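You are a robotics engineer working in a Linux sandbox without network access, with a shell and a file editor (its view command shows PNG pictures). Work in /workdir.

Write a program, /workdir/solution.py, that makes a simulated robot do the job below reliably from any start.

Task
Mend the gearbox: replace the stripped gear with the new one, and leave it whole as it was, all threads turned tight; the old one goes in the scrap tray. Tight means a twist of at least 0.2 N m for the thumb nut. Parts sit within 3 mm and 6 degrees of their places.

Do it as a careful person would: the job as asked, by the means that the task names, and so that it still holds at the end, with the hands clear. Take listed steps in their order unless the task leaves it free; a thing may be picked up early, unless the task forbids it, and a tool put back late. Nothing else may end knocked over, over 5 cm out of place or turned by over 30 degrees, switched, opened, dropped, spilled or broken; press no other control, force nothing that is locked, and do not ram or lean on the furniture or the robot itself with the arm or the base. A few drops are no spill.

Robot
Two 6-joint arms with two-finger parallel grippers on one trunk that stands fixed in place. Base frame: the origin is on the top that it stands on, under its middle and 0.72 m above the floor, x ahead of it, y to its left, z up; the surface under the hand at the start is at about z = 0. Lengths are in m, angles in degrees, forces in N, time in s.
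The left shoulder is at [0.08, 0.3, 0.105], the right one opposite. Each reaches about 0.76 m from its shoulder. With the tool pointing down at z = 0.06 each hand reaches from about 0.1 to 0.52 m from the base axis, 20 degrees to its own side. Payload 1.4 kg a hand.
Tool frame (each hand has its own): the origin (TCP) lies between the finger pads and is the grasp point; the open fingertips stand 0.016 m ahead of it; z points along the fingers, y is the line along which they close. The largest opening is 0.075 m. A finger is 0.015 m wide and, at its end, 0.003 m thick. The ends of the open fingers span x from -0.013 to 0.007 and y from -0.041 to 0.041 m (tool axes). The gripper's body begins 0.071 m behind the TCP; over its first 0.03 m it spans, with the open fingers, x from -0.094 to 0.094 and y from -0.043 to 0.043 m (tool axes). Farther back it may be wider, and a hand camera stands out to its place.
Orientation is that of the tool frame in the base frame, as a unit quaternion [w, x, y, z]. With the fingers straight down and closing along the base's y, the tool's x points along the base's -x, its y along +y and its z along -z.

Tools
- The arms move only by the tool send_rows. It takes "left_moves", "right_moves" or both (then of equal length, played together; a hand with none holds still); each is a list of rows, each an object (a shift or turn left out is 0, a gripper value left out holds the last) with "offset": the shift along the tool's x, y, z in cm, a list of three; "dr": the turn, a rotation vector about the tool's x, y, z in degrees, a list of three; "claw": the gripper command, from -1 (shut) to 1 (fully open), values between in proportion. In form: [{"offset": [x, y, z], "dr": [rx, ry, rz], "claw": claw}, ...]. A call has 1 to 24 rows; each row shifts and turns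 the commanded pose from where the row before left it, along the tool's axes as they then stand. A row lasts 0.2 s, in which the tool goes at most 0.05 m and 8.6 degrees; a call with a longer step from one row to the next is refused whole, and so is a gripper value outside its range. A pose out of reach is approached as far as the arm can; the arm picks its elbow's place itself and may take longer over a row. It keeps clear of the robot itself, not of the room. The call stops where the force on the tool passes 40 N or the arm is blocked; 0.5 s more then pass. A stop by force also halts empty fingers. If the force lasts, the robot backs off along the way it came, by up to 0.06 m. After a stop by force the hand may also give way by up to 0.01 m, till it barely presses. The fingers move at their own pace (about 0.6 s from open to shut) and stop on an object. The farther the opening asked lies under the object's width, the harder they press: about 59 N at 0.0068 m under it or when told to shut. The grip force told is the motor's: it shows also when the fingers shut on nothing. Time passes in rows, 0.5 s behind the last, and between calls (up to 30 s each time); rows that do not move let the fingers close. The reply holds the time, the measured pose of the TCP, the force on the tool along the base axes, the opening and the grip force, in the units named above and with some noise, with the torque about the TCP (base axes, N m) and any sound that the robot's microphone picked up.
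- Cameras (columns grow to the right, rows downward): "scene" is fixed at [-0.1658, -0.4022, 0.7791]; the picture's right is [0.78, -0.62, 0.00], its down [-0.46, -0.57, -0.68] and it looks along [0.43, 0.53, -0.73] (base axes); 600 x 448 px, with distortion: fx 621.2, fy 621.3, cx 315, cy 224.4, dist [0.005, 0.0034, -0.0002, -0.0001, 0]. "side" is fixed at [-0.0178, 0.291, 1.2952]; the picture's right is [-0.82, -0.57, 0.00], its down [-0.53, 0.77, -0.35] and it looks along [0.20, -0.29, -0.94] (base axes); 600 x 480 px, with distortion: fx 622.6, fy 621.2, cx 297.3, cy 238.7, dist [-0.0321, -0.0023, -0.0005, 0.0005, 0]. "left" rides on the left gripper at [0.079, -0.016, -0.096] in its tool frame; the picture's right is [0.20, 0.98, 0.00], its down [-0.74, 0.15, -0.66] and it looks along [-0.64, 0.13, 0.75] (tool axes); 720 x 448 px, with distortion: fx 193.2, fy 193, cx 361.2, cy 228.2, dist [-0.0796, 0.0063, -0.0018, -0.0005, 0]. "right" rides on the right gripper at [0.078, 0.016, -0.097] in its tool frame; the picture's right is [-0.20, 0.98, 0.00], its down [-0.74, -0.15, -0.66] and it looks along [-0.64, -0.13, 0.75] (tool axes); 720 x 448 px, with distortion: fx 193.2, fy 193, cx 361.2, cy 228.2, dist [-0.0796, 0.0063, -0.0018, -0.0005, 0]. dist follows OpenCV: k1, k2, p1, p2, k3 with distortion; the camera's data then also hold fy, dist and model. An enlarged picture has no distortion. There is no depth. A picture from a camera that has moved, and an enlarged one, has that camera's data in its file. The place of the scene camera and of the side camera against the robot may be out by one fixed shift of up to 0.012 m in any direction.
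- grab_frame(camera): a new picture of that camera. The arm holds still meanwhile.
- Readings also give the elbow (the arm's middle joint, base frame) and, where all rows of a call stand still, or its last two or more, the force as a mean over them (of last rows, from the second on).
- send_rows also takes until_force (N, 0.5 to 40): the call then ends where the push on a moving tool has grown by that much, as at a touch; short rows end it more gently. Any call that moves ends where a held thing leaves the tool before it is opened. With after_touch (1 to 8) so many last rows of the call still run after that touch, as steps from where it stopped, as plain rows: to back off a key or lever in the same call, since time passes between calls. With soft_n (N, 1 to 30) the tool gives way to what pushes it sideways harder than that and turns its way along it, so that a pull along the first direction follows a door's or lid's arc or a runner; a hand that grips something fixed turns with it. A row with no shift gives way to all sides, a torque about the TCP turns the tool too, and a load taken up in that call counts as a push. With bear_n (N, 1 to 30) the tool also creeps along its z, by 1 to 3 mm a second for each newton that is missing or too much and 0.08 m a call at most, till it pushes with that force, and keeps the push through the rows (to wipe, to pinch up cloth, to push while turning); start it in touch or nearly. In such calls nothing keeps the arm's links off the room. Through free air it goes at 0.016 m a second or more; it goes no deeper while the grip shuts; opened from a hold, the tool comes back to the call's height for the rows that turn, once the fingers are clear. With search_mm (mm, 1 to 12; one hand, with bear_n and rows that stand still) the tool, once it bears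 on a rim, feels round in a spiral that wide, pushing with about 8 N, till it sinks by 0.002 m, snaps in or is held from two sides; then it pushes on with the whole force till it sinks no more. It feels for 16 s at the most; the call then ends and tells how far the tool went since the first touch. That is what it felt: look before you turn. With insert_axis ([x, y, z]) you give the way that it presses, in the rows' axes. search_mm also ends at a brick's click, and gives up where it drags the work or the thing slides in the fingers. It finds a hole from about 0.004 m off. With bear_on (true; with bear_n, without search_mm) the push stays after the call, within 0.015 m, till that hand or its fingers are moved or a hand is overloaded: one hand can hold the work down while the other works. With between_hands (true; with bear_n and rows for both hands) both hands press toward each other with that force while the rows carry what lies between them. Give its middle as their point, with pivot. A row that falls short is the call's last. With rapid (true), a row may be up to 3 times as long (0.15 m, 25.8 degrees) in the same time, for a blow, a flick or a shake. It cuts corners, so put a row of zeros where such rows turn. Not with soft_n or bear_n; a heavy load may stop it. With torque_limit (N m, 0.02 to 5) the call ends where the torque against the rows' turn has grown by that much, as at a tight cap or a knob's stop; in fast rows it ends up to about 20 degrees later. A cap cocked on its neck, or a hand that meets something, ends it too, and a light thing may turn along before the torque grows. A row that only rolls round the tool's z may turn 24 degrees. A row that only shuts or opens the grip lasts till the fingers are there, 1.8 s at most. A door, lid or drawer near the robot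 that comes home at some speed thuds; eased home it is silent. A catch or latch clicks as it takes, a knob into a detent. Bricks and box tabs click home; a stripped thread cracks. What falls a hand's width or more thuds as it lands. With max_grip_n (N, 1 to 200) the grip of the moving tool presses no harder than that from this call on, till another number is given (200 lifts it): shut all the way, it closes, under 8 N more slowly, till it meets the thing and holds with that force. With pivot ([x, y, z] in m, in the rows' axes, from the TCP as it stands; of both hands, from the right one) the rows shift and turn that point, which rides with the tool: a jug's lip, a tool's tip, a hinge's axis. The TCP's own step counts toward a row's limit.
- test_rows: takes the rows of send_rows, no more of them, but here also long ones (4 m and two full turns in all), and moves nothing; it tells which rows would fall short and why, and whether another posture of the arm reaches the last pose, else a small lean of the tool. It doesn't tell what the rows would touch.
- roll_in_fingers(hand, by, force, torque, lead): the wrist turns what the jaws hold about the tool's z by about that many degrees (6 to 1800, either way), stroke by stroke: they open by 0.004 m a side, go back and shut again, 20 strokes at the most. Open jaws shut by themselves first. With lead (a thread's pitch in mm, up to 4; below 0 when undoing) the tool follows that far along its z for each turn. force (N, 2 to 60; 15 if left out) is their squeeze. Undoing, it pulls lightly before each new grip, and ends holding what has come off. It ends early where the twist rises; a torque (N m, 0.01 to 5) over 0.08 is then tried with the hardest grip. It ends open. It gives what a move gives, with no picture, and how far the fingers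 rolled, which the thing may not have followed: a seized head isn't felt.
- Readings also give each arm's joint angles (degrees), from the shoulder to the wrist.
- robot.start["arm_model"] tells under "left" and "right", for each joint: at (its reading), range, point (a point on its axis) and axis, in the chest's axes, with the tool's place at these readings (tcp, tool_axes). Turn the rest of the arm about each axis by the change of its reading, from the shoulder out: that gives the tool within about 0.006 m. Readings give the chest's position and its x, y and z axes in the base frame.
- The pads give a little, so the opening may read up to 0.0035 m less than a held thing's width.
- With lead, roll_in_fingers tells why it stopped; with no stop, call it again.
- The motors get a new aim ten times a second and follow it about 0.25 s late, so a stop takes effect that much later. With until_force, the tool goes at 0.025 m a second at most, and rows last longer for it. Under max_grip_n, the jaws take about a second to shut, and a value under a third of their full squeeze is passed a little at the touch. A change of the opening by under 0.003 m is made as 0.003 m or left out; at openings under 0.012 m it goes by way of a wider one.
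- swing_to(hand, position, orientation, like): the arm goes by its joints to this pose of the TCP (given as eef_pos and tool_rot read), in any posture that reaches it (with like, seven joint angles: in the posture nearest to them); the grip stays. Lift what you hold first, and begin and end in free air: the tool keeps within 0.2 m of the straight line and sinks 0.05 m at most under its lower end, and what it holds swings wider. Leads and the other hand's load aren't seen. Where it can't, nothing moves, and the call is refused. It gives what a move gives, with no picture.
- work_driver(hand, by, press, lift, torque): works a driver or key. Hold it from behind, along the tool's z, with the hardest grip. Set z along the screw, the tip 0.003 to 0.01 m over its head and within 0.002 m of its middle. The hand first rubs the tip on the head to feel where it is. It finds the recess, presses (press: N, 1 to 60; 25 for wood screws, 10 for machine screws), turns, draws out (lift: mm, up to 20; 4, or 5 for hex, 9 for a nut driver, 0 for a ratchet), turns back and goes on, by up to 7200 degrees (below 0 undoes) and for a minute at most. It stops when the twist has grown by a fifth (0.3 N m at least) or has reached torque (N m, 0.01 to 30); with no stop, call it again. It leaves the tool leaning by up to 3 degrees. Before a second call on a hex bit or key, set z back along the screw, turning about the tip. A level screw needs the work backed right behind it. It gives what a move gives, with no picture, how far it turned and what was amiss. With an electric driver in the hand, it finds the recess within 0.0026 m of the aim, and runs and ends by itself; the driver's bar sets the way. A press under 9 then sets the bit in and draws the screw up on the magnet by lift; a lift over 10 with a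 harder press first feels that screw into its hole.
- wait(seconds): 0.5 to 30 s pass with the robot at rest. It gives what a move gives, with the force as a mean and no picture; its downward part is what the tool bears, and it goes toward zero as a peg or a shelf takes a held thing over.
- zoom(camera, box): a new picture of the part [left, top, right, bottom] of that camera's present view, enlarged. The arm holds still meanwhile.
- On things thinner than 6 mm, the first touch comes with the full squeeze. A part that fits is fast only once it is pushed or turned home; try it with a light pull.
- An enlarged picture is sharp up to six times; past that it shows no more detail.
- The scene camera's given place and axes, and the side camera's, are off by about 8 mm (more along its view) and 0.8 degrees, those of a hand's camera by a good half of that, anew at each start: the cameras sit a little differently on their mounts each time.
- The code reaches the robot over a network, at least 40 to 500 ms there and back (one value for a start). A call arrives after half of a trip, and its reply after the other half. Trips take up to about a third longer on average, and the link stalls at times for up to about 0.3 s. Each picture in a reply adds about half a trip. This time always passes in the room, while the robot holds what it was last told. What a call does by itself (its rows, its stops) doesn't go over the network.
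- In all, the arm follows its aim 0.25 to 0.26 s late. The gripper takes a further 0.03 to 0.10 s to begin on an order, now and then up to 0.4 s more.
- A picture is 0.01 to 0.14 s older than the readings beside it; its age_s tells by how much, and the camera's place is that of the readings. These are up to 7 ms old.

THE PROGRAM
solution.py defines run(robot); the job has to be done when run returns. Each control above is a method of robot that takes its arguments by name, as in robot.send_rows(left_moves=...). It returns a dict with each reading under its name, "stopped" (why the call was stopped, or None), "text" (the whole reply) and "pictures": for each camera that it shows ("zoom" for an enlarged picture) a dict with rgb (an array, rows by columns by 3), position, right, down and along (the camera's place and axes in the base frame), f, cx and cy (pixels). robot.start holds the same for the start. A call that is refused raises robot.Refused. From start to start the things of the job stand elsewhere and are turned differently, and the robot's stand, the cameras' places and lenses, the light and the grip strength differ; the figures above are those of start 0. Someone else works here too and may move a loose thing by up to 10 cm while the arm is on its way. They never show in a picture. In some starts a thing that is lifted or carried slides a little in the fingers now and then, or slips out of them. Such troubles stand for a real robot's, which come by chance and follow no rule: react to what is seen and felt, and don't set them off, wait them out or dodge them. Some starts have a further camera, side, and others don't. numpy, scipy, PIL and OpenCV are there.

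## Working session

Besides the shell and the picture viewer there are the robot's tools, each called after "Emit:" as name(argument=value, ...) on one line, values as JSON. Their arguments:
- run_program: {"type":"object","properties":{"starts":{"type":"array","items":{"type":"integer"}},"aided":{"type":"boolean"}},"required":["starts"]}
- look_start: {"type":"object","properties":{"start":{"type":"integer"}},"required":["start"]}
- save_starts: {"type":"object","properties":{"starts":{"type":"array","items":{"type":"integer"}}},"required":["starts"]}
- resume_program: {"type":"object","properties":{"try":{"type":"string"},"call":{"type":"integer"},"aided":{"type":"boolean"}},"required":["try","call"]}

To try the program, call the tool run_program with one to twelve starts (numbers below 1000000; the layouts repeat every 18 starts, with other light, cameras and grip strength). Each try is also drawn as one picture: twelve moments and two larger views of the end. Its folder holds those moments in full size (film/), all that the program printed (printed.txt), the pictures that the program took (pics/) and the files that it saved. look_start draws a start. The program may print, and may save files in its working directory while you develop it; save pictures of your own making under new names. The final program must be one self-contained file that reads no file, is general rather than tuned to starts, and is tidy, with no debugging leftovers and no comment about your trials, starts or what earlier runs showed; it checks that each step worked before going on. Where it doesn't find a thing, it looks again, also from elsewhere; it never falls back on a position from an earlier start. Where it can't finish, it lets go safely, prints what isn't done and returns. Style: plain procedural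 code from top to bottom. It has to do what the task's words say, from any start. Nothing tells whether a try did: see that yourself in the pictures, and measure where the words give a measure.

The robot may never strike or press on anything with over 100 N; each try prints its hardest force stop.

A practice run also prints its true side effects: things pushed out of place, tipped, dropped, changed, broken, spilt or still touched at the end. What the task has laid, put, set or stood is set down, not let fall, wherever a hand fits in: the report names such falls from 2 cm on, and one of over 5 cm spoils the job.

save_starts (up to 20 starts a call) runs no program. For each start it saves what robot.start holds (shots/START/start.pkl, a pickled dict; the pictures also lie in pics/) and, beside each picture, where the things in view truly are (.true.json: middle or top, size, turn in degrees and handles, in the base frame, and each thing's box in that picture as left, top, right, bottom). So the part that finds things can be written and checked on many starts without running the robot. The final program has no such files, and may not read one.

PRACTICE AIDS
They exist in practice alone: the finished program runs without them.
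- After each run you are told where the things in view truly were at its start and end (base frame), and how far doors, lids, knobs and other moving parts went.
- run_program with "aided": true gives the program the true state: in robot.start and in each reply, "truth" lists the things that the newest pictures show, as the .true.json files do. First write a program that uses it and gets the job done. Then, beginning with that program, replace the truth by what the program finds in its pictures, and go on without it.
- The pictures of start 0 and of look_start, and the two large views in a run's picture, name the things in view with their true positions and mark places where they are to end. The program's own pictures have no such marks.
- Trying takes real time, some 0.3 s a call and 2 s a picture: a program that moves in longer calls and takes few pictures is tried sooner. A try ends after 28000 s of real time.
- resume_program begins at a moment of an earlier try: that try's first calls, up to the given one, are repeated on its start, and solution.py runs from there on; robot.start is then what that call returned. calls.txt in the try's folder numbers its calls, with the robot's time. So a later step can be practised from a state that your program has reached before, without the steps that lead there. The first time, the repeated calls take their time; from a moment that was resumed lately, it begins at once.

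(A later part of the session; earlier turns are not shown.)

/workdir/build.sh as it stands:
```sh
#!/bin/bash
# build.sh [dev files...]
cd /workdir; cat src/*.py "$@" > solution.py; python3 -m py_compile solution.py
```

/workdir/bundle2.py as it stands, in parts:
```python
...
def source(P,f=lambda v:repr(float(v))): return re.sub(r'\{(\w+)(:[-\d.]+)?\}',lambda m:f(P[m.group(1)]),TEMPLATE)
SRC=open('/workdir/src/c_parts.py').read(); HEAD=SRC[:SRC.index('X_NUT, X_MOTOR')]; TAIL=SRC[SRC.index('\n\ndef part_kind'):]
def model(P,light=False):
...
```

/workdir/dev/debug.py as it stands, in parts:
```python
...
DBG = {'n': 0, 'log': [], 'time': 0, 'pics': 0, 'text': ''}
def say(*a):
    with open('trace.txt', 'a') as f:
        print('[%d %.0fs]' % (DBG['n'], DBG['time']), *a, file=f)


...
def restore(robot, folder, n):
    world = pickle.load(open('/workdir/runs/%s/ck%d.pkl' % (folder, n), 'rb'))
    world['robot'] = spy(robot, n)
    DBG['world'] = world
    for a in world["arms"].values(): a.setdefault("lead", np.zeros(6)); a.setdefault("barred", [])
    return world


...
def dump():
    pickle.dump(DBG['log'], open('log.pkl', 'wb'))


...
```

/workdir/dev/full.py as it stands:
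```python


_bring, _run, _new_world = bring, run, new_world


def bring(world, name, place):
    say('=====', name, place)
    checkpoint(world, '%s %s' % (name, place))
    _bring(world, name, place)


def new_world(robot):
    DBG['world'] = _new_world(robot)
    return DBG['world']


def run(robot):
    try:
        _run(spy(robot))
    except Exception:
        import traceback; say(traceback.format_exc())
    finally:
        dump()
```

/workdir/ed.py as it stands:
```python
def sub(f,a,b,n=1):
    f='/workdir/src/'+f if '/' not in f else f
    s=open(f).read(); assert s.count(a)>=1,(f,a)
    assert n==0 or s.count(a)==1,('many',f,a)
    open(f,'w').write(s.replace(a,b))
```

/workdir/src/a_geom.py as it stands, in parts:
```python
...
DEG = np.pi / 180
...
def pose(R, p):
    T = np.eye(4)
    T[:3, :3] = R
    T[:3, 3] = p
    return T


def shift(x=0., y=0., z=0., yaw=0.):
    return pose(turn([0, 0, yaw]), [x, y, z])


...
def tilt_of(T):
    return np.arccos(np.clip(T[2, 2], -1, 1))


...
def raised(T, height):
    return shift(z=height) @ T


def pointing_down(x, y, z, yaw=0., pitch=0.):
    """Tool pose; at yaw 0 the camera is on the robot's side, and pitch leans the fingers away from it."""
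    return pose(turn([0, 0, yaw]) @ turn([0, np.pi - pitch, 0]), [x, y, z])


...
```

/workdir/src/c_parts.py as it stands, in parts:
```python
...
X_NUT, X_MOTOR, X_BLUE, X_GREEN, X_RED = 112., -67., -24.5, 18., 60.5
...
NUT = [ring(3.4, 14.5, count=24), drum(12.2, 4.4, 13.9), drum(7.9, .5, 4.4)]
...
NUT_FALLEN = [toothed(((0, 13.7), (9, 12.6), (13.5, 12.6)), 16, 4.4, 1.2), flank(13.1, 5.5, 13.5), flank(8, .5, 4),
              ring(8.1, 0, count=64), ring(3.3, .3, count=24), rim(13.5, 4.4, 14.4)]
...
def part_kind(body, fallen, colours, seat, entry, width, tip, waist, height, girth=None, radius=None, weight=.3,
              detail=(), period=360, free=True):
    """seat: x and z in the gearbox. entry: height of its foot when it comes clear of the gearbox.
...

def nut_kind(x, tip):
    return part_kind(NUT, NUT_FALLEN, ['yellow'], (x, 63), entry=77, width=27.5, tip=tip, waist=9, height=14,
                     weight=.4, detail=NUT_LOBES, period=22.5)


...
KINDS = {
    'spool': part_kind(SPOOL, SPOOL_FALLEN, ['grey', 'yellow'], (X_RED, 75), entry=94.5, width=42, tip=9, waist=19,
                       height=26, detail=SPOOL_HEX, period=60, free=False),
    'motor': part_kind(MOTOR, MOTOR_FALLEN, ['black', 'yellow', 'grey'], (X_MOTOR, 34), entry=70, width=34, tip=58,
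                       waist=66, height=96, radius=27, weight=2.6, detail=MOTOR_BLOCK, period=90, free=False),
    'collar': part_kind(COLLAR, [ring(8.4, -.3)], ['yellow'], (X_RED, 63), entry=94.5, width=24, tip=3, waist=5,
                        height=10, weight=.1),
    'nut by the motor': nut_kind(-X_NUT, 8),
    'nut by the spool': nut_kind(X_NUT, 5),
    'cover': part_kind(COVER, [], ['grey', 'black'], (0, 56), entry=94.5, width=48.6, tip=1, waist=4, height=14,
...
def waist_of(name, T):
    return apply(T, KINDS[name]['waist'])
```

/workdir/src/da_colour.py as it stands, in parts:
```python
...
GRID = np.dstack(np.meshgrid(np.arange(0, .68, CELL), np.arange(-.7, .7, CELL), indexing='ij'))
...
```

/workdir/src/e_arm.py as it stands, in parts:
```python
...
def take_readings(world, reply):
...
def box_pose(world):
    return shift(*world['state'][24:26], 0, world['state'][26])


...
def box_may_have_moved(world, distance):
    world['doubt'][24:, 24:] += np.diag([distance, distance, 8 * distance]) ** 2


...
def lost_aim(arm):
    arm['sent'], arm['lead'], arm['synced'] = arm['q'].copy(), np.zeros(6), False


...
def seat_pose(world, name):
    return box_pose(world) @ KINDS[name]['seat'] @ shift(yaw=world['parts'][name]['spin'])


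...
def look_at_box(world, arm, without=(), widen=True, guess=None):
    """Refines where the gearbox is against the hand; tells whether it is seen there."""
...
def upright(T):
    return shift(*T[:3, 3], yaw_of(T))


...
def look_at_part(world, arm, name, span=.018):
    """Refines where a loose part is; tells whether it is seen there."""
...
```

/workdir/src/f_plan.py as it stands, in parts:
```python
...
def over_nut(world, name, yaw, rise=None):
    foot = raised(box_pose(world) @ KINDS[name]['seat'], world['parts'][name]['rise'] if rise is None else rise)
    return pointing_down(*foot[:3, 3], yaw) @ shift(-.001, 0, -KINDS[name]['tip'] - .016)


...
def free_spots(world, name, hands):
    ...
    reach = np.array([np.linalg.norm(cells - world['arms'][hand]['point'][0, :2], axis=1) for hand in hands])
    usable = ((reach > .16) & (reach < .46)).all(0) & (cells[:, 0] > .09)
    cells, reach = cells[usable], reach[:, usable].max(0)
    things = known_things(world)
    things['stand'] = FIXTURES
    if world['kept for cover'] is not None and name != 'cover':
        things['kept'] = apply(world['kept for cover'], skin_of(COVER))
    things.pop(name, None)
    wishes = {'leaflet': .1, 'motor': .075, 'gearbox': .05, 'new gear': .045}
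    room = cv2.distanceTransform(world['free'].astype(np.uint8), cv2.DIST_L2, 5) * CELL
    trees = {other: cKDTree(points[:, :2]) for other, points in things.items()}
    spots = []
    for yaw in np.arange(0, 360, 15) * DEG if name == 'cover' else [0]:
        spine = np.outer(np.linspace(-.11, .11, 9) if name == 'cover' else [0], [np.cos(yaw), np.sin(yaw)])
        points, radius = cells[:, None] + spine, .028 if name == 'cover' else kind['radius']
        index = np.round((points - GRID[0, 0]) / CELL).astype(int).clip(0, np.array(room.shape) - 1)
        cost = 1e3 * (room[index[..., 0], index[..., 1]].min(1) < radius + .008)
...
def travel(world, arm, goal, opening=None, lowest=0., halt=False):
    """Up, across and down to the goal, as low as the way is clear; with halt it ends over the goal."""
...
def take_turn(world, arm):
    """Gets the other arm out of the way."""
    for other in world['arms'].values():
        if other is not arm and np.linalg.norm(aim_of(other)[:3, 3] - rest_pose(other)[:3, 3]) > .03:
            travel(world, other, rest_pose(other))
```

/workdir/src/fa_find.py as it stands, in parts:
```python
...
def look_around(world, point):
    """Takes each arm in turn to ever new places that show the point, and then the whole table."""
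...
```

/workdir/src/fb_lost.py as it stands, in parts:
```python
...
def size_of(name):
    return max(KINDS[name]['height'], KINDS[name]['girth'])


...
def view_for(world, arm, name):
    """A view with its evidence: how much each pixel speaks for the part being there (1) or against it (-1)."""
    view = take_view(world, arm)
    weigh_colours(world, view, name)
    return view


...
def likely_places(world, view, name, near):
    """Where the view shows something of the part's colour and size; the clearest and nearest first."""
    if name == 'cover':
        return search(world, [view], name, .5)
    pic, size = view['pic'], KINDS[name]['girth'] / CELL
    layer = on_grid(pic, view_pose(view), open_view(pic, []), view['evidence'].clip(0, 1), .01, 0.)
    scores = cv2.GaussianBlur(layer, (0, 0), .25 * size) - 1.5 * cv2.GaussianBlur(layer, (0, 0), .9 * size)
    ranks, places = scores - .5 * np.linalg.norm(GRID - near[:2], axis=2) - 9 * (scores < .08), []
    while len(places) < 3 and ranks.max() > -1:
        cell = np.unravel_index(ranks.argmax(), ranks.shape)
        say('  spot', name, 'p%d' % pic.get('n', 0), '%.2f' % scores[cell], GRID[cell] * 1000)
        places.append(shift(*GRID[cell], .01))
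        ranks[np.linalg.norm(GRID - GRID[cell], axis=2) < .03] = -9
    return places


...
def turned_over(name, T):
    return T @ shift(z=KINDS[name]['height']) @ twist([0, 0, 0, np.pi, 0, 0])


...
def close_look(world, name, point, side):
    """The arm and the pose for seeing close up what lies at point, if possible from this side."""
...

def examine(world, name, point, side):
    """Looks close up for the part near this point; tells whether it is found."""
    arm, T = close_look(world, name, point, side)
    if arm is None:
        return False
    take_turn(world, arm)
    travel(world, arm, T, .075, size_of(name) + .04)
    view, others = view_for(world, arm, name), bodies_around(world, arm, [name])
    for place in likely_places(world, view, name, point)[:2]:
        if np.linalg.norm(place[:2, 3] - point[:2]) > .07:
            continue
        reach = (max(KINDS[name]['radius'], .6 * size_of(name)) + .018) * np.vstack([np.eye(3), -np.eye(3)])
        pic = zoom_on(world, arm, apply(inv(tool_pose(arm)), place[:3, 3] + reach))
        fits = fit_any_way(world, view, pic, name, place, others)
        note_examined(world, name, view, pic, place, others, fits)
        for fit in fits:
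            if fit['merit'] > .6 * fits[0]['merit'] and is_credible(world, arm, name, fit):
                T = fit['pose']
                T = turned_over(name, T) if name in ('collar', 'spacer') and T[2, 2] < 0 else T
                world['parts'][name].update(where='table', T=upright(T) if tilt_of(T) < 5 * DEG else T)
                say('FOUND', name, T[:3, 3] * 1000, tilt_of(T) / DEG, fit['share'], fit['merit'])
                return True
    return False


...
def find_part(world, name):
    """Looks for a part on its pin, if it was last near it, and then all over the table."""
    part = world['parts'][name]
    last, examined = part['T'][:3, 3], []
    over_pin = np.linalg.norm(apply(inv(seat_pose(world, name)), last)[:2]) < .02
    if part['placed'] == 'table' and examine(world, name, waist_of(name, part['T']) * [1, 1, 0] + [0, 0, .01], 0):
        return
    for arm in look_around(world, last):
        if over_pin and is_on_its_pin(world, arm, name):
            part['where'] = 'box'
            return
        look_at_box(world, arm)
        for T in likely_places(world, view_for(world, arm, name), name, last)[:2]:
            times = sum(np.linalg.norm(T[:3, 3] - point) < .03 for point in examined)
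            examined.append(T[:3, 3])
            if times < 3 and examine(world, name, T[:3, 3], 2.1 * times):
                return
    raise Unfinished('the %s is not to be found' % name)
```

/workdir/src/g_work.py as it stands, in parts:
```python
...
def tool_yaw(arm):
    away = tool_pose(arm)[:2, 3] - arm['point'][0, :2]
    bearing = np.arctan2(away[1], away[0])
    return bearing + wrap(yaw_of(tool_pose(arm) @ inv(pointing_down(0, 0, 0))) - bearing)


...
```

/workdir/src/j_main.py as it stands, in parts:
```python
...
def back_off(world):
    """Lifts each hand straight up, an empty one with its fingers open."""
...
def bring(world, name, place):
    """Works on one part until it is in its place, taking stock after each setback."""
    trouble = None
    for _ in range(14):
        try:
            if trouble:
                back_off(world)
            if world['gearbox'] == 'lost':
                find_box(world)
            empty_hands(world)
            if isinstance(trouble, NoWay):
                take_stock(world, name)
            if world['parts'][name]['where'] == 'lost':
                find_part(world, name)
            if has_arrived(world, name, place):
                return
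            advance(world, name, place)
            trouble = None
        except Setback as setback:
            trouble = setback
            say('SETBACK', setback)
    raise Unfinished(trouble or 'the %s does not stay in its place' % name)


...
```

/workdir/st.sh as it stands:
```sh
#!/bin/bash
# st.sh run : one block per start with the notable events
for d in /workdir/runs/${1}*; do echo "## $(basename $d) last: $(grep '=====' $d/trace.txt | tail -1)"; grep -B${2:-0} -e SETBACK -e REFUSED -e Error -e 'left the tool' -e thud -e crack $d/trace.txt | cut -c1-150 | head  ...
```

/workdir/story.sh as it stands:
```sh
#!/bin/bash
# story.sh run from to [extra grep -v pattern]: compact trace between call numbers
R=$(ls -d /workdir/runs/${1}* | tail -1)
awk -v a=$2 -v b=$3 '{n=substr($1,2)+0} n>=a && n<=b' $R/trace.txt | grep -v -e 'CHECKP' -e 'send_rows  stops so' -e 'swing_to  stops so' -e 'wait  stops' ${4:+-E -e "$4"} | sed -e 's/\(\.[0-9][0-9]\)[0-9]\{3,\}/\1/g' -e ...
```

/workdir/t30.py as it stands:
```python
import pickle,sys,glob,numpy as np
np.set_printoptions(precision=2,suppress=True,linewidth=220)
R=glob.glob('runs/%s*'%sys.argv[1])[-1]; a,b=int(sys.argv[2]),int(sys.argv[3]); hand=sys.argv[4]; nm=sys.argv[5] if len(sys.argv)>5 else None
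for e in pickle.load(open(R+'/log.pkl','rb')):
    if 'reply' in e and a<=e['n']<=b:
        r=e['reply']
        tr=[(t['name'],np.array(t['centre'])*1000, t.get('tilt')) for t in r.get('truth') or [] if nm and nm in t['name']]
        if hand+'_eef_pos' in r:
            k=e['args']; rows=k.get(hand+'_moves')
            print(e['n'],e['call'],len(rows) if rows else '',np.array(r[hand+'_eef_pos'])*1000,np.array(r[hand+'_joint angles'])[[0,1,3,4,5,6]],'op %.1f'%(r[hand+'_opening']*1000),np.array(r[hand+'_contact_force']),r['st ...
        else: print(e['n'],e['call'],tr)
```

```bash
cd /workdir; for f in runs/04[3-7]*/trace.txt; do awk -v f=$(basename $(dirname $f)) '/any way/ && !seen[$1]++ {l=$0} /FOUND/ {found=1; line=l; n=$1; next} found && (/SETBACK/ || /PUT UP/ || /\] down / || /line up/ || /=====/) {print f, substr(line,1,110), "=>", substr($0, index($0,"]")+2, 50); found=0}' $f; done | sed -e 's/any way //' -e 's/ [0-9]*s\]/]/' -e 's/  */ /g' -e 's/\[ *[-0-9.]* *[-0-9.]*.*=>/=>/2' | cut -c1-170 | grep -e nut -e collar -e spacer | awk '{$2="";print}' | sed -e 's/by the //g' -e 's/ low.*colour/ colour/' | cut -c1-130
```

```text
043_start235  spacer p608 tilt 1 share 0.83 merit 66 colour 0.54 [197.27 426.51 0.13] => line up spacer [ 0.47 -1.11 26.69 -0.04 0
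046_start240  collar p471 tilt 1 share 0.64 merit 47 colour 0.88 [158.34 -83.92 4.36] => SETBACK the collar is not where it was
046_start240  collar p497 tilt 1 share 0.72 merit 59 colour 0.90 [159.11 -86.51 2.8 ] => SETBACK the collar is not where it was
046_start240  collar p517 tilt 1 share 0.63 merit 45 colour 0.86 [158.46 -85.43 3.44] => SETBACK the collar is not where it was
046_start240  collar p539 tilt 1 share 0.62 merit 45 colour 0.86 [158.05 -84.8 3.81] => SETBACK the collar is not where it was
046_start240  collar p561 tilt 1 share 0.62 merit 45 colour 0.86 [158.87 -84.62 4.2 ] => SETBACK the collar is not where it was
046_start240  collar p583 tilt 1 share 0.61 merit 44 colour 0.80 [158.98 -84.16 5.1 ] => SETBACK the collar is not where it was
046_start240  collar p605 tilt 1 share 0.61 merit 43 colour 0.89 [158.88 -84.79 3.86] => SETBACK the right hand does not get to th
046_start240  nut motor p762 tilt 1 share 0.69 merit 74 colour 0.91 [254.26 72. => down 0.003 -2.1257872778126936 [ 1.4 -0.1 3.6]
046_start240  nut spool p880 tilt 179 share 0.60 merit 79 colour 0.70 [ 231.24 - => PUT UP nut spool 49.61253360912014 93.94892
046_start240  nut spool p905 tilt 89 share 0.54 merit 58 colour 0.87 [ 271.67 - => PUT UP nut spool 4.510481649162748 6.843329
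046_start240  nut spool p930 tilt 1 share 0.61 merit 59 colour 0.94 [ 262.32 -28 => ===== cover
046_start240  spacer p1021 tilt 91 share 0.52 merit 28 colour 0.80 [160.42 -64.07 9.1 => SETBACK the left hand does not get to the
046_start241  collar p229 tilt 0 share 0.79 merit 67 colour 0.76 [252.63 -92.15 -0.6 ] => down 0.003 -0.8416592748916769 [0.5 1.7 
046_start241  nut motor p364 tilt 135 share 0.57 merit 25 colour 0.10 [278.59 146 => SETBACK the left hand does not get to the nut
046_start241  nut motor p434 tilt 90 share 0.58 merit 63 colour 0.75 [ 347.12 -1 => PUT UP nut motor 5.644322926628133 6.888491
046_start241  nut motor p455 tilt 1 share 0.61 merit 60 colour 0.69 [ 335.78 -15 => ===== nut spool
046_start241  nut spool p547 tilt 0 share 0.65 merit 68 colour 0.60 [ 183.96 -17 => down 0.003 -1.4977769325648336 [-1.9 -0.8 2.8]
046_start241  spacer p993 tilt 180 share 0.84 merit 67 colour 0.55 [ 250.24 -143.79 => down 0.003 -2.6121315859857672 [ 0.4 -0.6 3
046_start243  collar p227 tilt 1 share 0.63 merit 45 colour 0.78 [ 272.65 -139.98 0.7 => down 0.003 -0.342654889366939 [ 0.4 -1.4 
046_start243  nut motor p345 tilt 1 share 0.66 merit 70 colour 0.92 [320.29 114. => down 0.003 -2.041409500943624 [-0.6 -0.1 2.4]
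046_start243  nut spool p467 tilt 143 share 0.51 merit 37 colour 0.57 [ 231.18 -18 => SETBACK the nut spool is not seen in the fi
046_start243  nut spool p502 tilt 89 share 0.57 merit 56 colour 0.95 [154.06 137 => PUT UP nut spool 9.769458443257765 16.52351
046_start243  nut spool p525 tilt 1 share 0.71 merit 77 colour 0.90 [118.32 100.8 => ===== cover
046_start243  spacer p605 tilt 179 share 0.82 merit 66 colour 0.57 [ 465. -193.97 => down 0.003 -2.088998842484934 [0.6 0.3 3.8]
046_start245  motor p235 tilt 1 share 0.65 merit 107 colour 0.47 [249.91 441.12 -0.5 => ===== collar
046_start245  collar p265 tilt 1 share 0.75 merit 62 colour 0.78 [ 297.96 -136.99 0.26 => down 0.003 -1.2378024907939815 [0.1 0.4 
046_start245  nut motor p452 tilt 1 share 0.69 merit 75 colour 0.91 [197.4 106. => down 0.003 0.8717138857038398 [ 0.6 -0.9 7.6]
046_start245  nut spool p571 tilt 179 share 0.55 merit 66 colour 0.47 [ 278.63 -1 => PUT UP nut spool 48.987315620990145 92.1321
046_start245  nut spool p595 tilt 90 share 0.53 merit 56 colour 0.64 [ 255.45 - => PUT UP nut spool 9.170484937978863 16.26366
046_start245  nut spool p618 tilt 1 share 0.63 merit 63 colour 0.95 [ 251.93 -23 => ===== cover
046_start245  spacer p700 tilt 1 share 0.82 merit 65 colour 0.73 [ 383.16 -161.75 -2 => down 0.003 -2.2901484176698212 [0.5 0. 0.3
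046_start247  motor p263 tilt 1 share 0.63 merit 112 colour 0.44 [ 229.31 -463.53 -1. => ===== collar
046_start247  collar p290 tilt 0 share 0.79 merit 67 colour 0.86 [363.74 -90.47 -0.47] => down 0.003 -1.2583607046569787 [ 0.3 -0.
046_start247  nut motor p492 tilt 87 share 0.39 merit 21 colour 0.92 [329.56 -96. => PUT UP nut motor 27.317193169122675 47.1091
046_start247  nut motor p516 tilt 179 share 0.59 merit 77 colour 0.90 [113.7 -88 => PUT UP nut motor 50.69176150566621 90.46988
046_start247  nut motor p541 tilt 90 share 0.55 merit 58 colour 0.95 [ 109.35 -1 => PUT UP nut motor 14.774684947362031 26.4308
046_start247  nut motor p566 tilt 1 share 0.69 merit 74 colour 0.89 [ 109.64 -100 => ===== nut spool
046_start247  nut spool p662 tilt 180 share 0.59 merit 76 colour 0.89 [ 182.74 - => SETBACK the right hand has met something
046_start247  nut spool p714 tilt 1 share 0.59 merit 57 colour 0.96 [ 159.79 -16 => ===== cover
047_start258  collar p841 tilt 1 share 0.84 merit 76 colour 0.70 [77.89 29.23 6.16] => SETBACK the left hand does not get to the c
047_start260  nut motor p354 tilt 97 share 0.58 merit 51 colour 0.32 [ 327.81 - => SETBACK the nut motor is not where it was
047_start260  nut motor p382 tilt 98 share 0.56 merit 45 colour 0.34 [ 261.03 - => SETBACK the nut motor is not where it was
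047_start260  nut motor p397 tilt 93 share 0.55 merit 49 colour 0.35 [ 209.74 -5 => SETBACK the nut motor is not where it was
047_start260  nut motor p468 tilt 57 share 0.48 merit 41 colour 0.39 [ 344.75 -6 => SETBACK the right hand does not get to the nut
047_start260  nut motor p544 tilt 58 share 0.53 merit 51 colour 0.43 [ 366.25 -6 => SETBACK the right hand does not get to the nut
047_start260  nut motor p616 tilt 58 share 0.53 merit 53 colour 0.51 [ 369.18 - => SETBACK the right hand does not get to the nut 
047_start260  nut motor p649 tilt 99 share 0.53 merit 42 colour 0.43 [ 145.98 - => SETBACK the nut motor is not where it was
047_start260  nut motor p724 tilt 58 share 0.51 merit 48 colour 0.40 [ 344.92 - => SETBACK the right hand does not get to the nut 
047_start260  nut motor p785 tilt 58 share 0.54 merit 54 colour 0.52 [ 367.94 - => SETBACK the nut motor is not where it was
047_start261  nut motor p599 tilt 1 share 0.67 merit 70 colour 0.91 [321.36 130. => line up nut motor [ 2.25 -0.63 18.99 0.83
047_start262  nut motor p580 tilt 1 share 0.73 merit 83 colour 0.92 [349.42 90 => line up nut motor [ 1.31 1.51 23.82 -0.05
```

```bash
cd /workdir; ./st.sh 047 0 40 2>/dev/null | cut -c1-170 | head -60; ./story.sh 047_start262 545 585 'fit ' | tail -22
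```

```text
## 047_start256 last: [900 1343s] ===== spool box
[409 645s] SETBACK the new gear is not where it was
## 047_start257 last: [1492 2389s] ===== spool box
## 047_start258 last: [948 1463s] ===== spool box
[834 1288s] SETBACK the collar is not where it was
--
[850 1314s] SETBACK the left hand does not get to the collar
--
[908 1406s] send_rows stopped in row 4 (left hand): the held thing left the tool; the commanded pose is now the measured one stopped in row 4 (left ha
[908 1406s] SETBACK the motor has left the fingers
## 047_start259 last: [912 1483s] ===== spool box
## 047_start260 last: [136 245s] ===== nut by the motor table
[339 557s] swing_to stopped (left hand): the held thing left the tool; the commanded pose is now the measured one stopped (left hand): the held thing 
[339 557s] SETBACK the nut by the motor has left the fingers
--
[357 587s] SETBACK the nut by the motor is not where it was
--
[386 647s] SETBACK the nut by the motor is not where it was
--
[400 672s] SETBACK the nut by the motor is not where it was
--
[478 850s] SETBACK the right hand does not get to the nut by the motor
--
[493 866s] SETBACK the nut by the motor is not where it was
--
[559 995s] SETBACK the right hand does not get to the nut by the motor
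--
[565 1003s] SETBACK the nut by the motor is not where it was
--
[627 1125s] SETBACK the right hand does not get to the nut by the motor
--
[633 1132s] SETBACK the nut by the motor is not where it was
--
[654 1177s] SETBACK the nut by the motor is not where it was
--
[734 1352s] SETBACK the right hand does not get to the nut by the motor
--
[740 1361s] SETBACK the nut by the motor is not where it was
--
[788 1457s] SETBACK the nut by the motor is not where it was
## 047_start261 last: [1010 1723s] ===== spool box
[389 728s] send_rows stopped in row 2 (right hand): the held thing left the tool; the commanded pose is now the measured one stopped in row 2 (right h
[389 728s] SETBACK the blue gear has left the fingers
--
[588 1021s] SETBACK the nut by the motor has left the fingers
## 047_start262 last: [911 1620s] ===== spool box
[573 1026s] SETBACK the nut by the motor is not where it was
## 047_start263 last: [1168 1930s] ===== spool box
[562] bear 5.0 [ 0.17 -0.88 -0.29 -0.09 -0.1 -0.11] [-0.5 1.3 2.7]
[568] rise cover -0.66 0.80
[568] ===== nut by the motor box
[568] MOVE nut by the motor box left 6.16 8.53e-07
[569] travel 17.53 [333.64 152.86 115.51]
[570] lag 0.02 0.68
[571] reach nut by the motor 0.02 [ -4.63 0.98 -70.71 0.11 0.34 -0.16]
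[572] lag 0.02 1.55
[573] SETBACK the nut by the motor is not where it was
[577] travel 23.68 [333.83 145.26 95.45]
[579] spot nut by the motor p579 0.62 [348. 96.]
[579] spot nut by the motor p579 0.15 [400. 224.]
[579] spot nut by the motor p579 0.08 [ 212. -156.]
[580] any way nut by the motor p580 tilt 1 share 0.73 merit 83 low -4 clear 42 colour 0.92 [349.42 90.94 -3.79]
[580] any way nut by the motor p580 tilt 177 share 0.38 merit 21 low 2 clear 40 colour 0.89 [348.59 91.85 17.04]
[580] FOUND nut by the motor [349.42 90.94 -3.79] 0.73 0.73 83.24
[580] MOVE nut by the motor box left 6.39 0.0
[581] travel 13.76 [349.42 90.94 65.74]
[582] lag 0.02 0.25
[583] reach nut by the motor 0.02 [ 0.61 0.57 -22.4 -0.08 0.06 -0.34]
[584] lag 0.02 0.31
[585] reach nut by the motor 0.02 [-0.01 -0.43 -1.21 0.14 -0.13 -0.43]
```

```bash
cd /workdir; ./story.sh 047_start261 570 600 'fit ' | tail -22; echo; ./story.sh 047_start258 800 900 'fit ' | tail -50
```

```text
[577] rise cover 1.01 0.78
[577] ===== nut by the motor box
[577] MOVE nut by the motor box left 6.18 0.0
[578] travel 19.08 [324.27 129.5 116.97]
[580] lag 0.02 1.75
[581] reach nut by the motor 0.02 [ -0.59 -0.37 -66.63 -0.15 0.73 0.06]
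[582] lag 0.02 1.15
[583] reach nut by the motor 0.02 [-1.39 -0.5 -3.53 -0.01 -0.06 -0.1 ]
[585] lag 0 0.45
[586] reach nut by the motor 0 [-0.46 0.21 -0.14 0.06 0.02 0.01]
[588] SETBACK the nut by the motor has left the fingers
[592] travel 88.70 [285.44 151.48 190. ]
[595] spot nut by the motor p595 0.65 [320. 128.]
[595] spot nut by the motor p595 0.28 [ 600. -700.]
[596] travel 60.10 [330. 128. 160.11]
[598] spot nut by the motor p598 0.56 [320. 132.]
[598] spot nut by the motor p598 0.22 [ 316. -100.]
[599] any way nut by the motor p599 tilt 1 share 0.67 merit 70 low 0 clear 46 colour 0.91 [321.36 130.09 -0.11]
[599] any way nut by the motor p599 tilt 177 share 0.36 merit 16 low 4 clear 46 colour 0.91 [321.55 130.04 19.14]
[599] FOUND nut by the motor [321.36 130.09 -0.11] 1.07 0.66 69.75
[599] MOVE nut by the motor box left 6.16 0.0
[600] travel 14.08 [321.36 130.09 89.32]

[829] MOVE collar box right 2.63 0.0
[830] travel 14.93 [108.46 -29.71 131.06]
[831] lag 0.02 1.20
[832] reach collar 0.02 [ -1.72 -1.99 -68.67 0.13 -0.01 -0.06]
[833] lag 0.02 0.98
[834] SETBACK the collar is not where it was
[838] travel 13.06 [115.23 -26.3 97.1 ]
[840] spot collar p840 0.44 [76. 24.]
[841] any way collar p841 tilt 1 share 0.84 merit 76 low 7 clear 12 colour 0.70 [77.89 29.23 6.16]
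[841] any way collar p841 tilt 121 share 0.42 merit 15 low -1 clear 13 colour 0.69 [75.3 24.84 14.71]
[841] FOUND collar [77.89 29.23 6.16] 1.22 0.84 75.72
[841] MOVE collar box left 12.60 11.99
[842] travel 9.24 [ 200. -400. 180.]
[844] travel 12.24 [ 80.13 26.57 150.64]
[845] lag 0.02 1.29
[846] reach collar 0.02 [ 16.41 0.27 -73.13 -0.08 -0.2 0.11]
[847] lag 0.02 0.91
[848] reach collar 0.02 [ 1.36 0.3 -1.61 -0.05 -0.17 0.51]
[850] lag 0 9.32
[850] SETBACK the left hand does not get to the collar
[853] MOVE collar box right 53.30 27.99
[854] travel 6.79 [200. 400. 180.]
[856] travel 8.80 [ 82.52 33.38 173.84]
[857] lag 0.02 1.91
[858] reach collar 0.02 [ 28.86 -4.6 -58.25 -7.1 -15.6 0.33]
[859] lag 0.02 2.76
[860] reach collar 0.02 [ 0.39 -1.1 -4.19 -2.38 -6.18 -0.25]
[861] lag 0.02 1.56
[862] reach collar 0.02 [-0.87 -0.91 -0.99 -2.32 -5.7 -0.22]
[864] lag 0 1.55
[865] reach collar 0 [ 0.74 1.41 -0.55 -0.9 -2.4 -0.24]
[870] travel -5.68 [ 210.21 -102.35 265.48]
[874] line up collar [-1.73 0.11 35. 0.88 1.22 -0.41]
[876] line up collar [ 0.74 -0.97 36.12 -0.07 -0.1 0.07]
[878] line up collar [-0.89 0.71 35.15 0.19 0.09 -0.16]
[880] line up collar [-0.46 0.91 36.19 0.19 0.21 -0.03]
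[882] line up collar [ 0.14 0.07 36.07 0.14 -0.01 0.15]
[883] lower 26.07 [ 0.01 0.55 26. 0.24 0.1 0.06] [-0.7 0.2 0.6]
[884] lower 16.00 [ 0.73 0.82 15.16 0.23 0.07 0.07] [-0.6 0. 1. ]
[885] lower 5.16 [ 1.12 0.28 4.71 0.19 -0.01 0. ] [-0.7 -0.8 1.6]
[886] lower -3.0 [ 0.43 -0.71 1.46 -0.35 -0.02 -0.16] [-3.4 0.5 5.4]
[887] bear 5.0 [ -0.96 -0.52 0.85 -0.22 -0.12 -160.03] [-0.1 -0.4 4.4]
[893] rise collar 1.30 0.82
[893] ===== motor box
[893] MOVE motor box left 3.05 0.0
[894] travel 8.66 [ 200. -400. 180.]
[897] travel 23.26 [215.78 427.31 149.93]
[898] lag 0.0508 1.23
[899] reach motor 0.0508 [ 0.16 -0.97 -27.17 -0.45 -0.01 0.04]
[900] lag 0.0508 1.84
```

```bash
cd /workdir; cp -r src old/v10; python3 - <<'E'
from ed import sub
sub('c_parts.py', """def nut_kind(x, tip):
    return part_kind(NUT, NUT_FALLEN, ['yellow'], (x, 63), entry=77, width=27.5, tip=tip, waist=9, height=14,""",
"""def nut_kind(x):
    return part_kind(NUT, NUT_FALLEN, ['yellow'], (x, 63), entry=77, width=27.5, tip=4.5, waist=9, height=14,""")
sub('c_parts.py', "nut_kind(-X_NUT, 8)", "nut_kind(-X_NUT)")
sub('c_parts.py', "nut_kind(X_NUT, 5)", "nut_kind(X_NUT)")
sub('f_plan.py', """    foot = raised(box_pose(world) @ KINDS[name]['seat'], world['parts'][name]['rise'] if rise is None else rise)
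    return pointing_down(*foot[:3, 3], yaw) @ shift(-.001, 0, -KINDS[name]['tip'] - .016)
""", """    \"\"\"The tool pose for turning the nut; the fingertips stay above the frame that holds the motor.\"\"\"
    tip = KINDS[name]['tip'] + (world['parts'][name]['rise'] if rise is None else rise)
    tip = max(tip, .008 if name == 'nut by the motor' else .005)
    return pointing_down(*(box_pose(world) @ KINDS[name]['seat'])[:3, 3], yaw) @ shift(-.001, 0, -tip - .016)
""")
sub('f_plan.py', "wishes = {'leaflet': .1, 'motor': .075,", "wishes = {'stand': .12, 'leaflet': .1, 'motor': .075,")
sub('fb_lost.py', """    ranks, places = scores - .5 * np.linalg.norm(GRID - near[:2], axis=2) - 9 * (scores < .08), []
""", """    ranks = scores - .5 * np.linalg.norm(GRID - near[:2], axis=2) - 9 * ((scores < .08) | (np.abs(GRID[..., 1]) > .6))
    places = []
""")
sub('fb_lost.py', """def examine(world, name, point, side):
    \"\"\"Looks close up for the part near this point; tells whether it is found.\"\"\"
    arm, T = close_look(world, name, point, side)
    if arm is None:
        return False
    take_turn(world, arm)
    travel(world, arm, T, .075, size_of(name) + .04)
    view, others""", """def go_close(world, name, point, side):
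    \"\"\"Takes a hand camera over the point; gives that arm, or None if neither gets there.\"\"\"
    arm, T = close_look(world, name, point, side)
    if arm is not None:
        take_turn(world, arm)
        travel(world, arm, T, .075, size_of(name) + .04)
    return arm


def accept(world, arm, name, fit):
    \"\"\"Notes the part at its fitted pose. A faint fit has to hold from another side too; tells whether it does.\"\"\"
    part, T = world['parts'][name], fit['pose']
    T = turned_over(name, T) if name in ('collar', 'spacer') and T[2, 2] < 0 else T
    part.update(where='table', T=upright(T) if tilt_of(T) < 5 * DEG else T)
    say('FOUND', name, T[:3, 3] * 1000, tilt_of(T) / DEG, fit['share'], fit['merit'])
    if fit['share'] + fit['colour'] < 1.1:
        other = go_close(world, name, waist_of(name, T), tool_yaw(arm) + 2.)
        if other is not None and not look_at_part(world, other, name):
            say('UNCONFIRMED')
            part['where'] = 'lost'
    return part['where'] == 'table'


def examine(world, name, point, side):
    \"\"\"Looks close up for the part near this point; tells whether it is found.\"\"\"
    arm = go_close(world, name, point, side)
    if arm is None:
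        return False
    view, others""")
sub('fb_lost.py', """                T = fit['pose']
                T = turned_over(name, T) if name in ('collar', 'spacer') and T[2, 2] < 0 else T
                world['parts'][name].update(where='table', T=upright(T) if tilt_of(T) < 5 * DEG else T)
                say('FOUND', name, T[:3, 3] * 1000, tilt_of(T) / DEG, fit['share'], fit['merit'])
                return True
""", """                return accept(world, arm, name, fit)
""")
sub('fb_lost.py', """        look_at_box(world, arm)
        for T in likely_places(world, view_for(world, arm, name), name, last)[:2]:
            times""", """        look_at_box(world, arm)
        places = likely_places(world, view_for(world, arm, name), name, last)[:2]
        for T in [seat_pose(world, name)] * bool(over_pin) + places:
            times""")
E
cat dev/m1.py; ls runs/047_start260*/ | grep -v png | head -30; cat ed.py
```

```text
def run(robot):
    try:
        world = restore(robot, '043_start232', 965)
        for p in world['parts'].values(): p.setdefault('twists', [])
        name = 'motor'
        cost, arm, grasp = plan_move(world, name, part_pose(world, name), seat_pose(world, name))
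        take(world, arm, name, grasp)
        spin = yaw_of(inv(seat_pose(world, name)) @ plan_put(world, arm, seat_pose(world, name)))
        part = world['parts'][name]
        for dx, dy, da in TRIALS:
            say('===== trial', dx, dy, da)
            ERR[0] = shift(yaw=-spin) @ shift(-dx * MM, -dy * MM, 0, -da * DEG) @ shift(yaw=spin)
            n = DBG['n']
            try:
                slide_on(world, arm, spin)
                say('SLID', DBG['n'] - n)
            except Setback as e:
                say('SETBACK', e)
            draw_off(world, arm)
            check_box(world, arm)
            say('after', [t for t in truth_of() if t['name'] in ('gearbox base',)])
    except Exception:
        import traceback; say(traceback.format_exc())
    finally:
        dump()


def truth_of():
    for e in DBG['log'][::-1]:
        if 'reply' in e and e['reply'].get('truth'):
            return [{k: t[k] for k in ('name', 'centre', 'yaw', 'tilt') if k in t} for t in e['reply']['truth']]
    return []


TRIALS = [(0, 0, 0), (0, 0, 0), (-1., 0, 0), (0, 1., 0), (0, -1., 0), (1., 0, 0), (0, 0, 2)]
ERR = [EYE]
_look_in_hand = look_in_hand


def look_in_hand(world, arm):
    ok = _look_in_hand(world, arm)
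    if ok:
        world['parts'][arm['holds']]['in hand'] = world['parts'][arm['holds']]['in hand'] @ ERR[0]
    return ok
calls.txt
ck109.pkl
ck136.pkl
ck56.pkl
ck80.pkl
film
log.pkl
pics
printed.txt
solution.py
trace.txt
def sub(f,a,b,n=1):
    f='/workdir/src/'+f if '/' not in f else f
    s=open(f).read(); assert s.count(a)>=1,(f,a)
    assert n==0 or s.count(a)==1,('many',f,a)
    open(f,'w').write(s.replace(a,b))
```

```bash
cd /workdir; python3 - <<'E'
from ed import sub
sub('fb_lost.py', """        places = likely_places(world, view_for(world, arm, name), name, last)[:2]
        for T in [seat_pose(world, name)] * bool(over_pin) + places:
""", """        places = likely_places(world, view_for(world, arm, name), name, last)[:2]
        for T in places + [seat_pose(world, name)] * int(over_pin):
""")
sub('fb_lost.py', """    part, T = world['parts'][name], fit['pose']
    T = turned_over""", """    part, T = world['parts'][name], fit['pose']
    before = part['T']
    T = turned_over""")
sub('fb_lost.py', "            part['where'] = 'lost'\n    return part", "            part.update(where='lost', T=before)\n    return part")
E
cat > dev/r260.py <<'E'


def run(robot):
    try:
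        world = restore(robot, '047_start260', 136)
        DBG['n'] = 340
        take_readings(world, robot.start)
        for a in world['arms'].values():
            lost_aim(a)
        name = 'nut by the motor'
        world['parts'][name].update(where='lost', T=raised(seat_pose(world, name), .024))
        box_may_have_moved(world, .003)
        back_off(world)
        _bring(world, name, 'table')
    except Exception:
        import traceback; say(traceback.format_exc())
    finally:
        dump()
E
./build.sh dev/debug.py dev/full.py dev/r260.py; sed -n 336,342p runs/047_start260/calls.txt | cut -c1-150
```

```text
336 553.7 s send_rows
337 555.1 s send_rows
338 555.4 s zoom
339 556.9 s swing_to
340 558.1 s send_rows
341 559.1 s swing_to
342 561.0 s send_rows
```

Emit:
resume_program(try="047_start260", call=340, aided=true)

```text
start 260: the program ran to its end; ended at 752 s after 106 calls; force stops 0; side effects: none; picture: runs/048_start260/film.png
truly, at the start (base frame, m): gearbox base middle [0.362, 0.04, 0.038], turned -134.0 degrees; output gear middle [0.32, -0.003, 0.054], turned -134.0 degrees; spacer middle [0.379, 0.057, 0.019], turned -134.0 degrees; gear middle [0.188, -0.177, 0.016], turned -138.0 degrees; blue gear middle [0.379, 0.057, 0.04], turned -134.0 degrees; spacer middle [0.35, 0.027, 0.05], turned -134.0 degrees; pillar middle [0.44, 0.12, 0.035], turned -134.0 degrees; pillar middle [0.284, -0.041, 0.035], turned -134.0 degrees; gearbox cover middle [0.362, 0.04, 0.063], turned -134.0 degrees; shaft collar middle [0.32, -0.003, 0.068], turned -134.0 degrees; thumb nut middle [0.44, 0.12, 0.07], turned -134.0 degrees; thumb nut middle [0.284, -0.041, 0.07], turned -134.0 degrees; winch motor middle [0.409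, 0.088, 0.082], turned -134.0 degrees; spool middle [0.32, -0.003, 0.088], turned -134.0 degrees; stripped gear middle [0.35, 0.027, 0.03], turned -134.0 degrees; scrap tray top [0.249, 0.306, 0.004], turned 4.0 degrees
truly, at the end (base frame, m): gearbox base middle [0.364, 0.042, 0.038], turned -134.0 degrees; output gear middle [0.322, -0.001, 0.054], turned -134.0 degrees; spacer middle [0.381, 0.06, 0.019], turned -134.0 degrees; gear middle [0.188, -0.177, 0.016], turned -138.0 degrees; blue gear middle [0.381, 0.06, 0.04], turned -134.0 degrees; spacer middle [0.352, 0.029, 0.05], turned -134.0 degrees; pillar middle [0.441, 0.123, 0.035], turned -134.0 degrees; pillar middle [0.286, -0.039, 0.035], turned -134.0 degrees; gearbox cover middle [0.364, 0.042, 0.063], turned -134.0 degrees; shaft collar middle [0.27, -0.136, 0.005], turned -1.0 degrees; thumb nut middle [0.267, 0.212, 0.007], turned -161.0 degrees; thumb nut middle [0.286, -0.039, 0.07], turned -134.0 degrees; winch motor middle [0.419, 0.385, 0.048], turned -22.0 degrees; spool middle [0.209, -0.083, 0.013], turned 29.0 degrees; stripped gear middle [0.352, 0.029, 0.03], turned -134.0 degrees; scrap tray top [0.249, 0.306, 0.004], turned 4.0 degrees
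```

```bash
cd /workdir; ./story.sh 048_start260 340 460 'fit |lag|spot' | head -70
```

```text
[344] travel 65.76 [304.01 183.99 190. ]
[350] travel 23.26 [200. 400. 180.]
[352] travel 33.59 [ 592.95 -485.46 150.42]
[355] travel 39.43 [ 189. -135.34 98.79]
[358] travel 15.92 [ 200. -400. 180.]
[360] travel 32.48 [433.36 137.75 150.01]
[363] any way nut by the motor p363 tilt 48 share 0.57 merit 46 low 59 clear -1 colour 0.49 [436.45 123.15 66.59]
[363] any way nut by the motor p363 tilt 89 share 0.21 merit -6 low 38 clear -2 colour 0.32 [440.53 126.47 51.5 ]
[363] FOUND nut by the motor [436.45 123.15 66.59] 48.19 0.57 45.74
[364] travel 16.41 [443.14 112.69 178.5 ]
[367] PICK UP nut by the motor 21.70 123.99
[368] travel 13.86 [443.29 121.95 176.73]
[370] reach nut by the motor 0.03 [-16.66 -2.55 -50.98 1.03 -8.3 0.05]
[372] reach nut by the motor 0.03 [ 1.02 2.41 -1.58 -0.07 -0.16 -0.22]
[374] reach nut by the motor 0.03 [ 0.99 1.33 -0.18 -0.04 -0.08 -0.08]
[377] reach nut by the motor 0 [ 0.07 1.52 5.81 -0.09 1. 0.04]
[379] reach nut by the motor 0 [ 3.4 0.7 2.39 -0.07 0.89 0.13]
[381] reach nut by the motor 0 [ 1.29 -0.57 -1.35 -0.08 0.34 -0.06]
[385] PUT UP nut by the motor 5.25 4.29 [395.33 235.94 0.09]
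[386] travel 16.52 [385.88 235.7 184.85]
[387] send_rows stopped in row 21 (left hand): the held thing left the tool; the commanded pose is now the measured one heard: thud|stopped 
[387] SETBACK the nut by the motor has left the fingers
[391] travel 75.43 [325.29 248.74 190. ]
[395] travel 76.50 [358. 240. 161.79]
[398] any way nut by the motor p398 tilt 179 share 0.64 merit 89 low 1 clear 85 colour 0.90 [347.09 237.36 15.19]
[398] any way nut by the motor p398 tilt 1 share 0.62 merit 62 low -4 clear 85 colour 0.90 [347.8 237.75 -4.74]
[398] FOUND nut by the motor [347.09 237.36 15.19] 178.84 0.63 88.65
[398] PICK UP nut by the motor 47.31 48.00
[399] travel 17.49 [342.56 231.27 73.3 ]
[401] reach nut by the motor 0.02 [-17.31 6.91 -15.59 0.2 0.09 0.02]
[403] reach nut by the motor 0.02 [-0.8 -1.37 -0.65 0.01 0.12 -0.25]
[405] reach nut by the motor 0 [-0.19 -0.07 0.25 0.06 0.04 -0.23]
[408] PUT UP nut by the motor 51.05 95.46 [249.14 203.51 14.79]
[409] travel 15.67 [248.39 202.11 98.09]
[414] down 0.003 -2.61 [-0.8 -0.2 2.6]
[415] down 0.007 -3.02 [-1.7 0. 4.8]
[419] travel 13.89 [260.57 207.84 67.5 ]
[422] any way nut by the motor p422 tilt 93 share 0.54 merit 70 low -5 clear 100 colour 0.83 [250.06 200.96 9.45]
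[422] any way nut by the motor p422 tilt 86 share 0.36 merit 15 low -5 clear 100 colour 0.64 [250.35 216.52 8.63]
[422] FOUND nut by the motor [250.06 200.96 9.45] 92.94 0.54 69.63
[422] PICK UP nut by the motor 9.95 120.00
[423] travel 13.85 [255.06 213.86 65.47]
[425] reach nut by the motor 0.03 [-4.78 7.62 -1.11 -0.12 0.24 -0.01]
[427] reach nut by the motor 0.03 [-0.33 0.22 0.73 0.03 0.08 -0.15]
[429] reach nut by the motor 0 [-1.44 -1.03 1.66 0.26 0. 0.18]
[433] PUT UP nut by the motor 11.97 21.73 [248.94 210.68 2.45]
[434] travel 16.84 [244.62 209.25 48.15]
[438] down 0.003 6.71 [-0.7 -0.1 6.1]
[442] travel 17.75 [268.64 212.48 71.76]
[446] any way nut by the motor p446 tilt 1 share 0.66 merit 69 low 1 clear 100 colour 0.93 [255.41 214.95 0.9 ]
[446] any way nut by the motor p446 tilt 178 share 0.35 merit 15 low 6 clear 100 colour 0.93 [254.72 214.56 20.57]
[446] FOUND nut by the motor [255.41 214.95 0.9 ] 0.82 0.65 68.68
```

```bash
cd /workdir; python3 - <<'E'
from ed import sub
sub('fb_lost.py', """    for arm in look_around(world, last):
        if over_pin""", """    for count, arm in enumerate(look_around(world, last)):
        if over_pin""")
sub('fb_lost.py', """        places = likely_places(world, view_for(world, arm, name), name, last)[:2]
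        for T in places + [seat_pose(world, name)] * int(over_pin):
""", """        places = [T for T in likely_places(world, view_for(world, arm, name), name, last)
                  if np.linalg.norm(T[:2, 3] - last[:2]) < .25 + .08 * count]
        for T in places[:2] + [seat_pose(world, name)] * int(over_pin):
""")
sub('j_main.py', """        except Setback as setback:
            trouble = setback
""", """        except (Setback, world['robot'].Refused) as setback:
            trouble = setback
""")
E
grep -h "has left the fingers" runs/0{2[89],3[0-6],43,47}*/trace.txt | sed 's/.*SETBACK//' | sort | uniq -c; ls -d runs/0{2[89],3[0-6],43,47}*/ | wc -l
```

```text
      2  the blue gear has left the fingers
      2  the motor has left the fingers
      4  the nut by the motor has left the fingers
      2  the nut by the spool has left the fingers
      1  the spacer has left the fingers
44
```

```bash
cd /workdir; ./build.sh dev/debug.py dev/full.py
```

```text
(no output)
```

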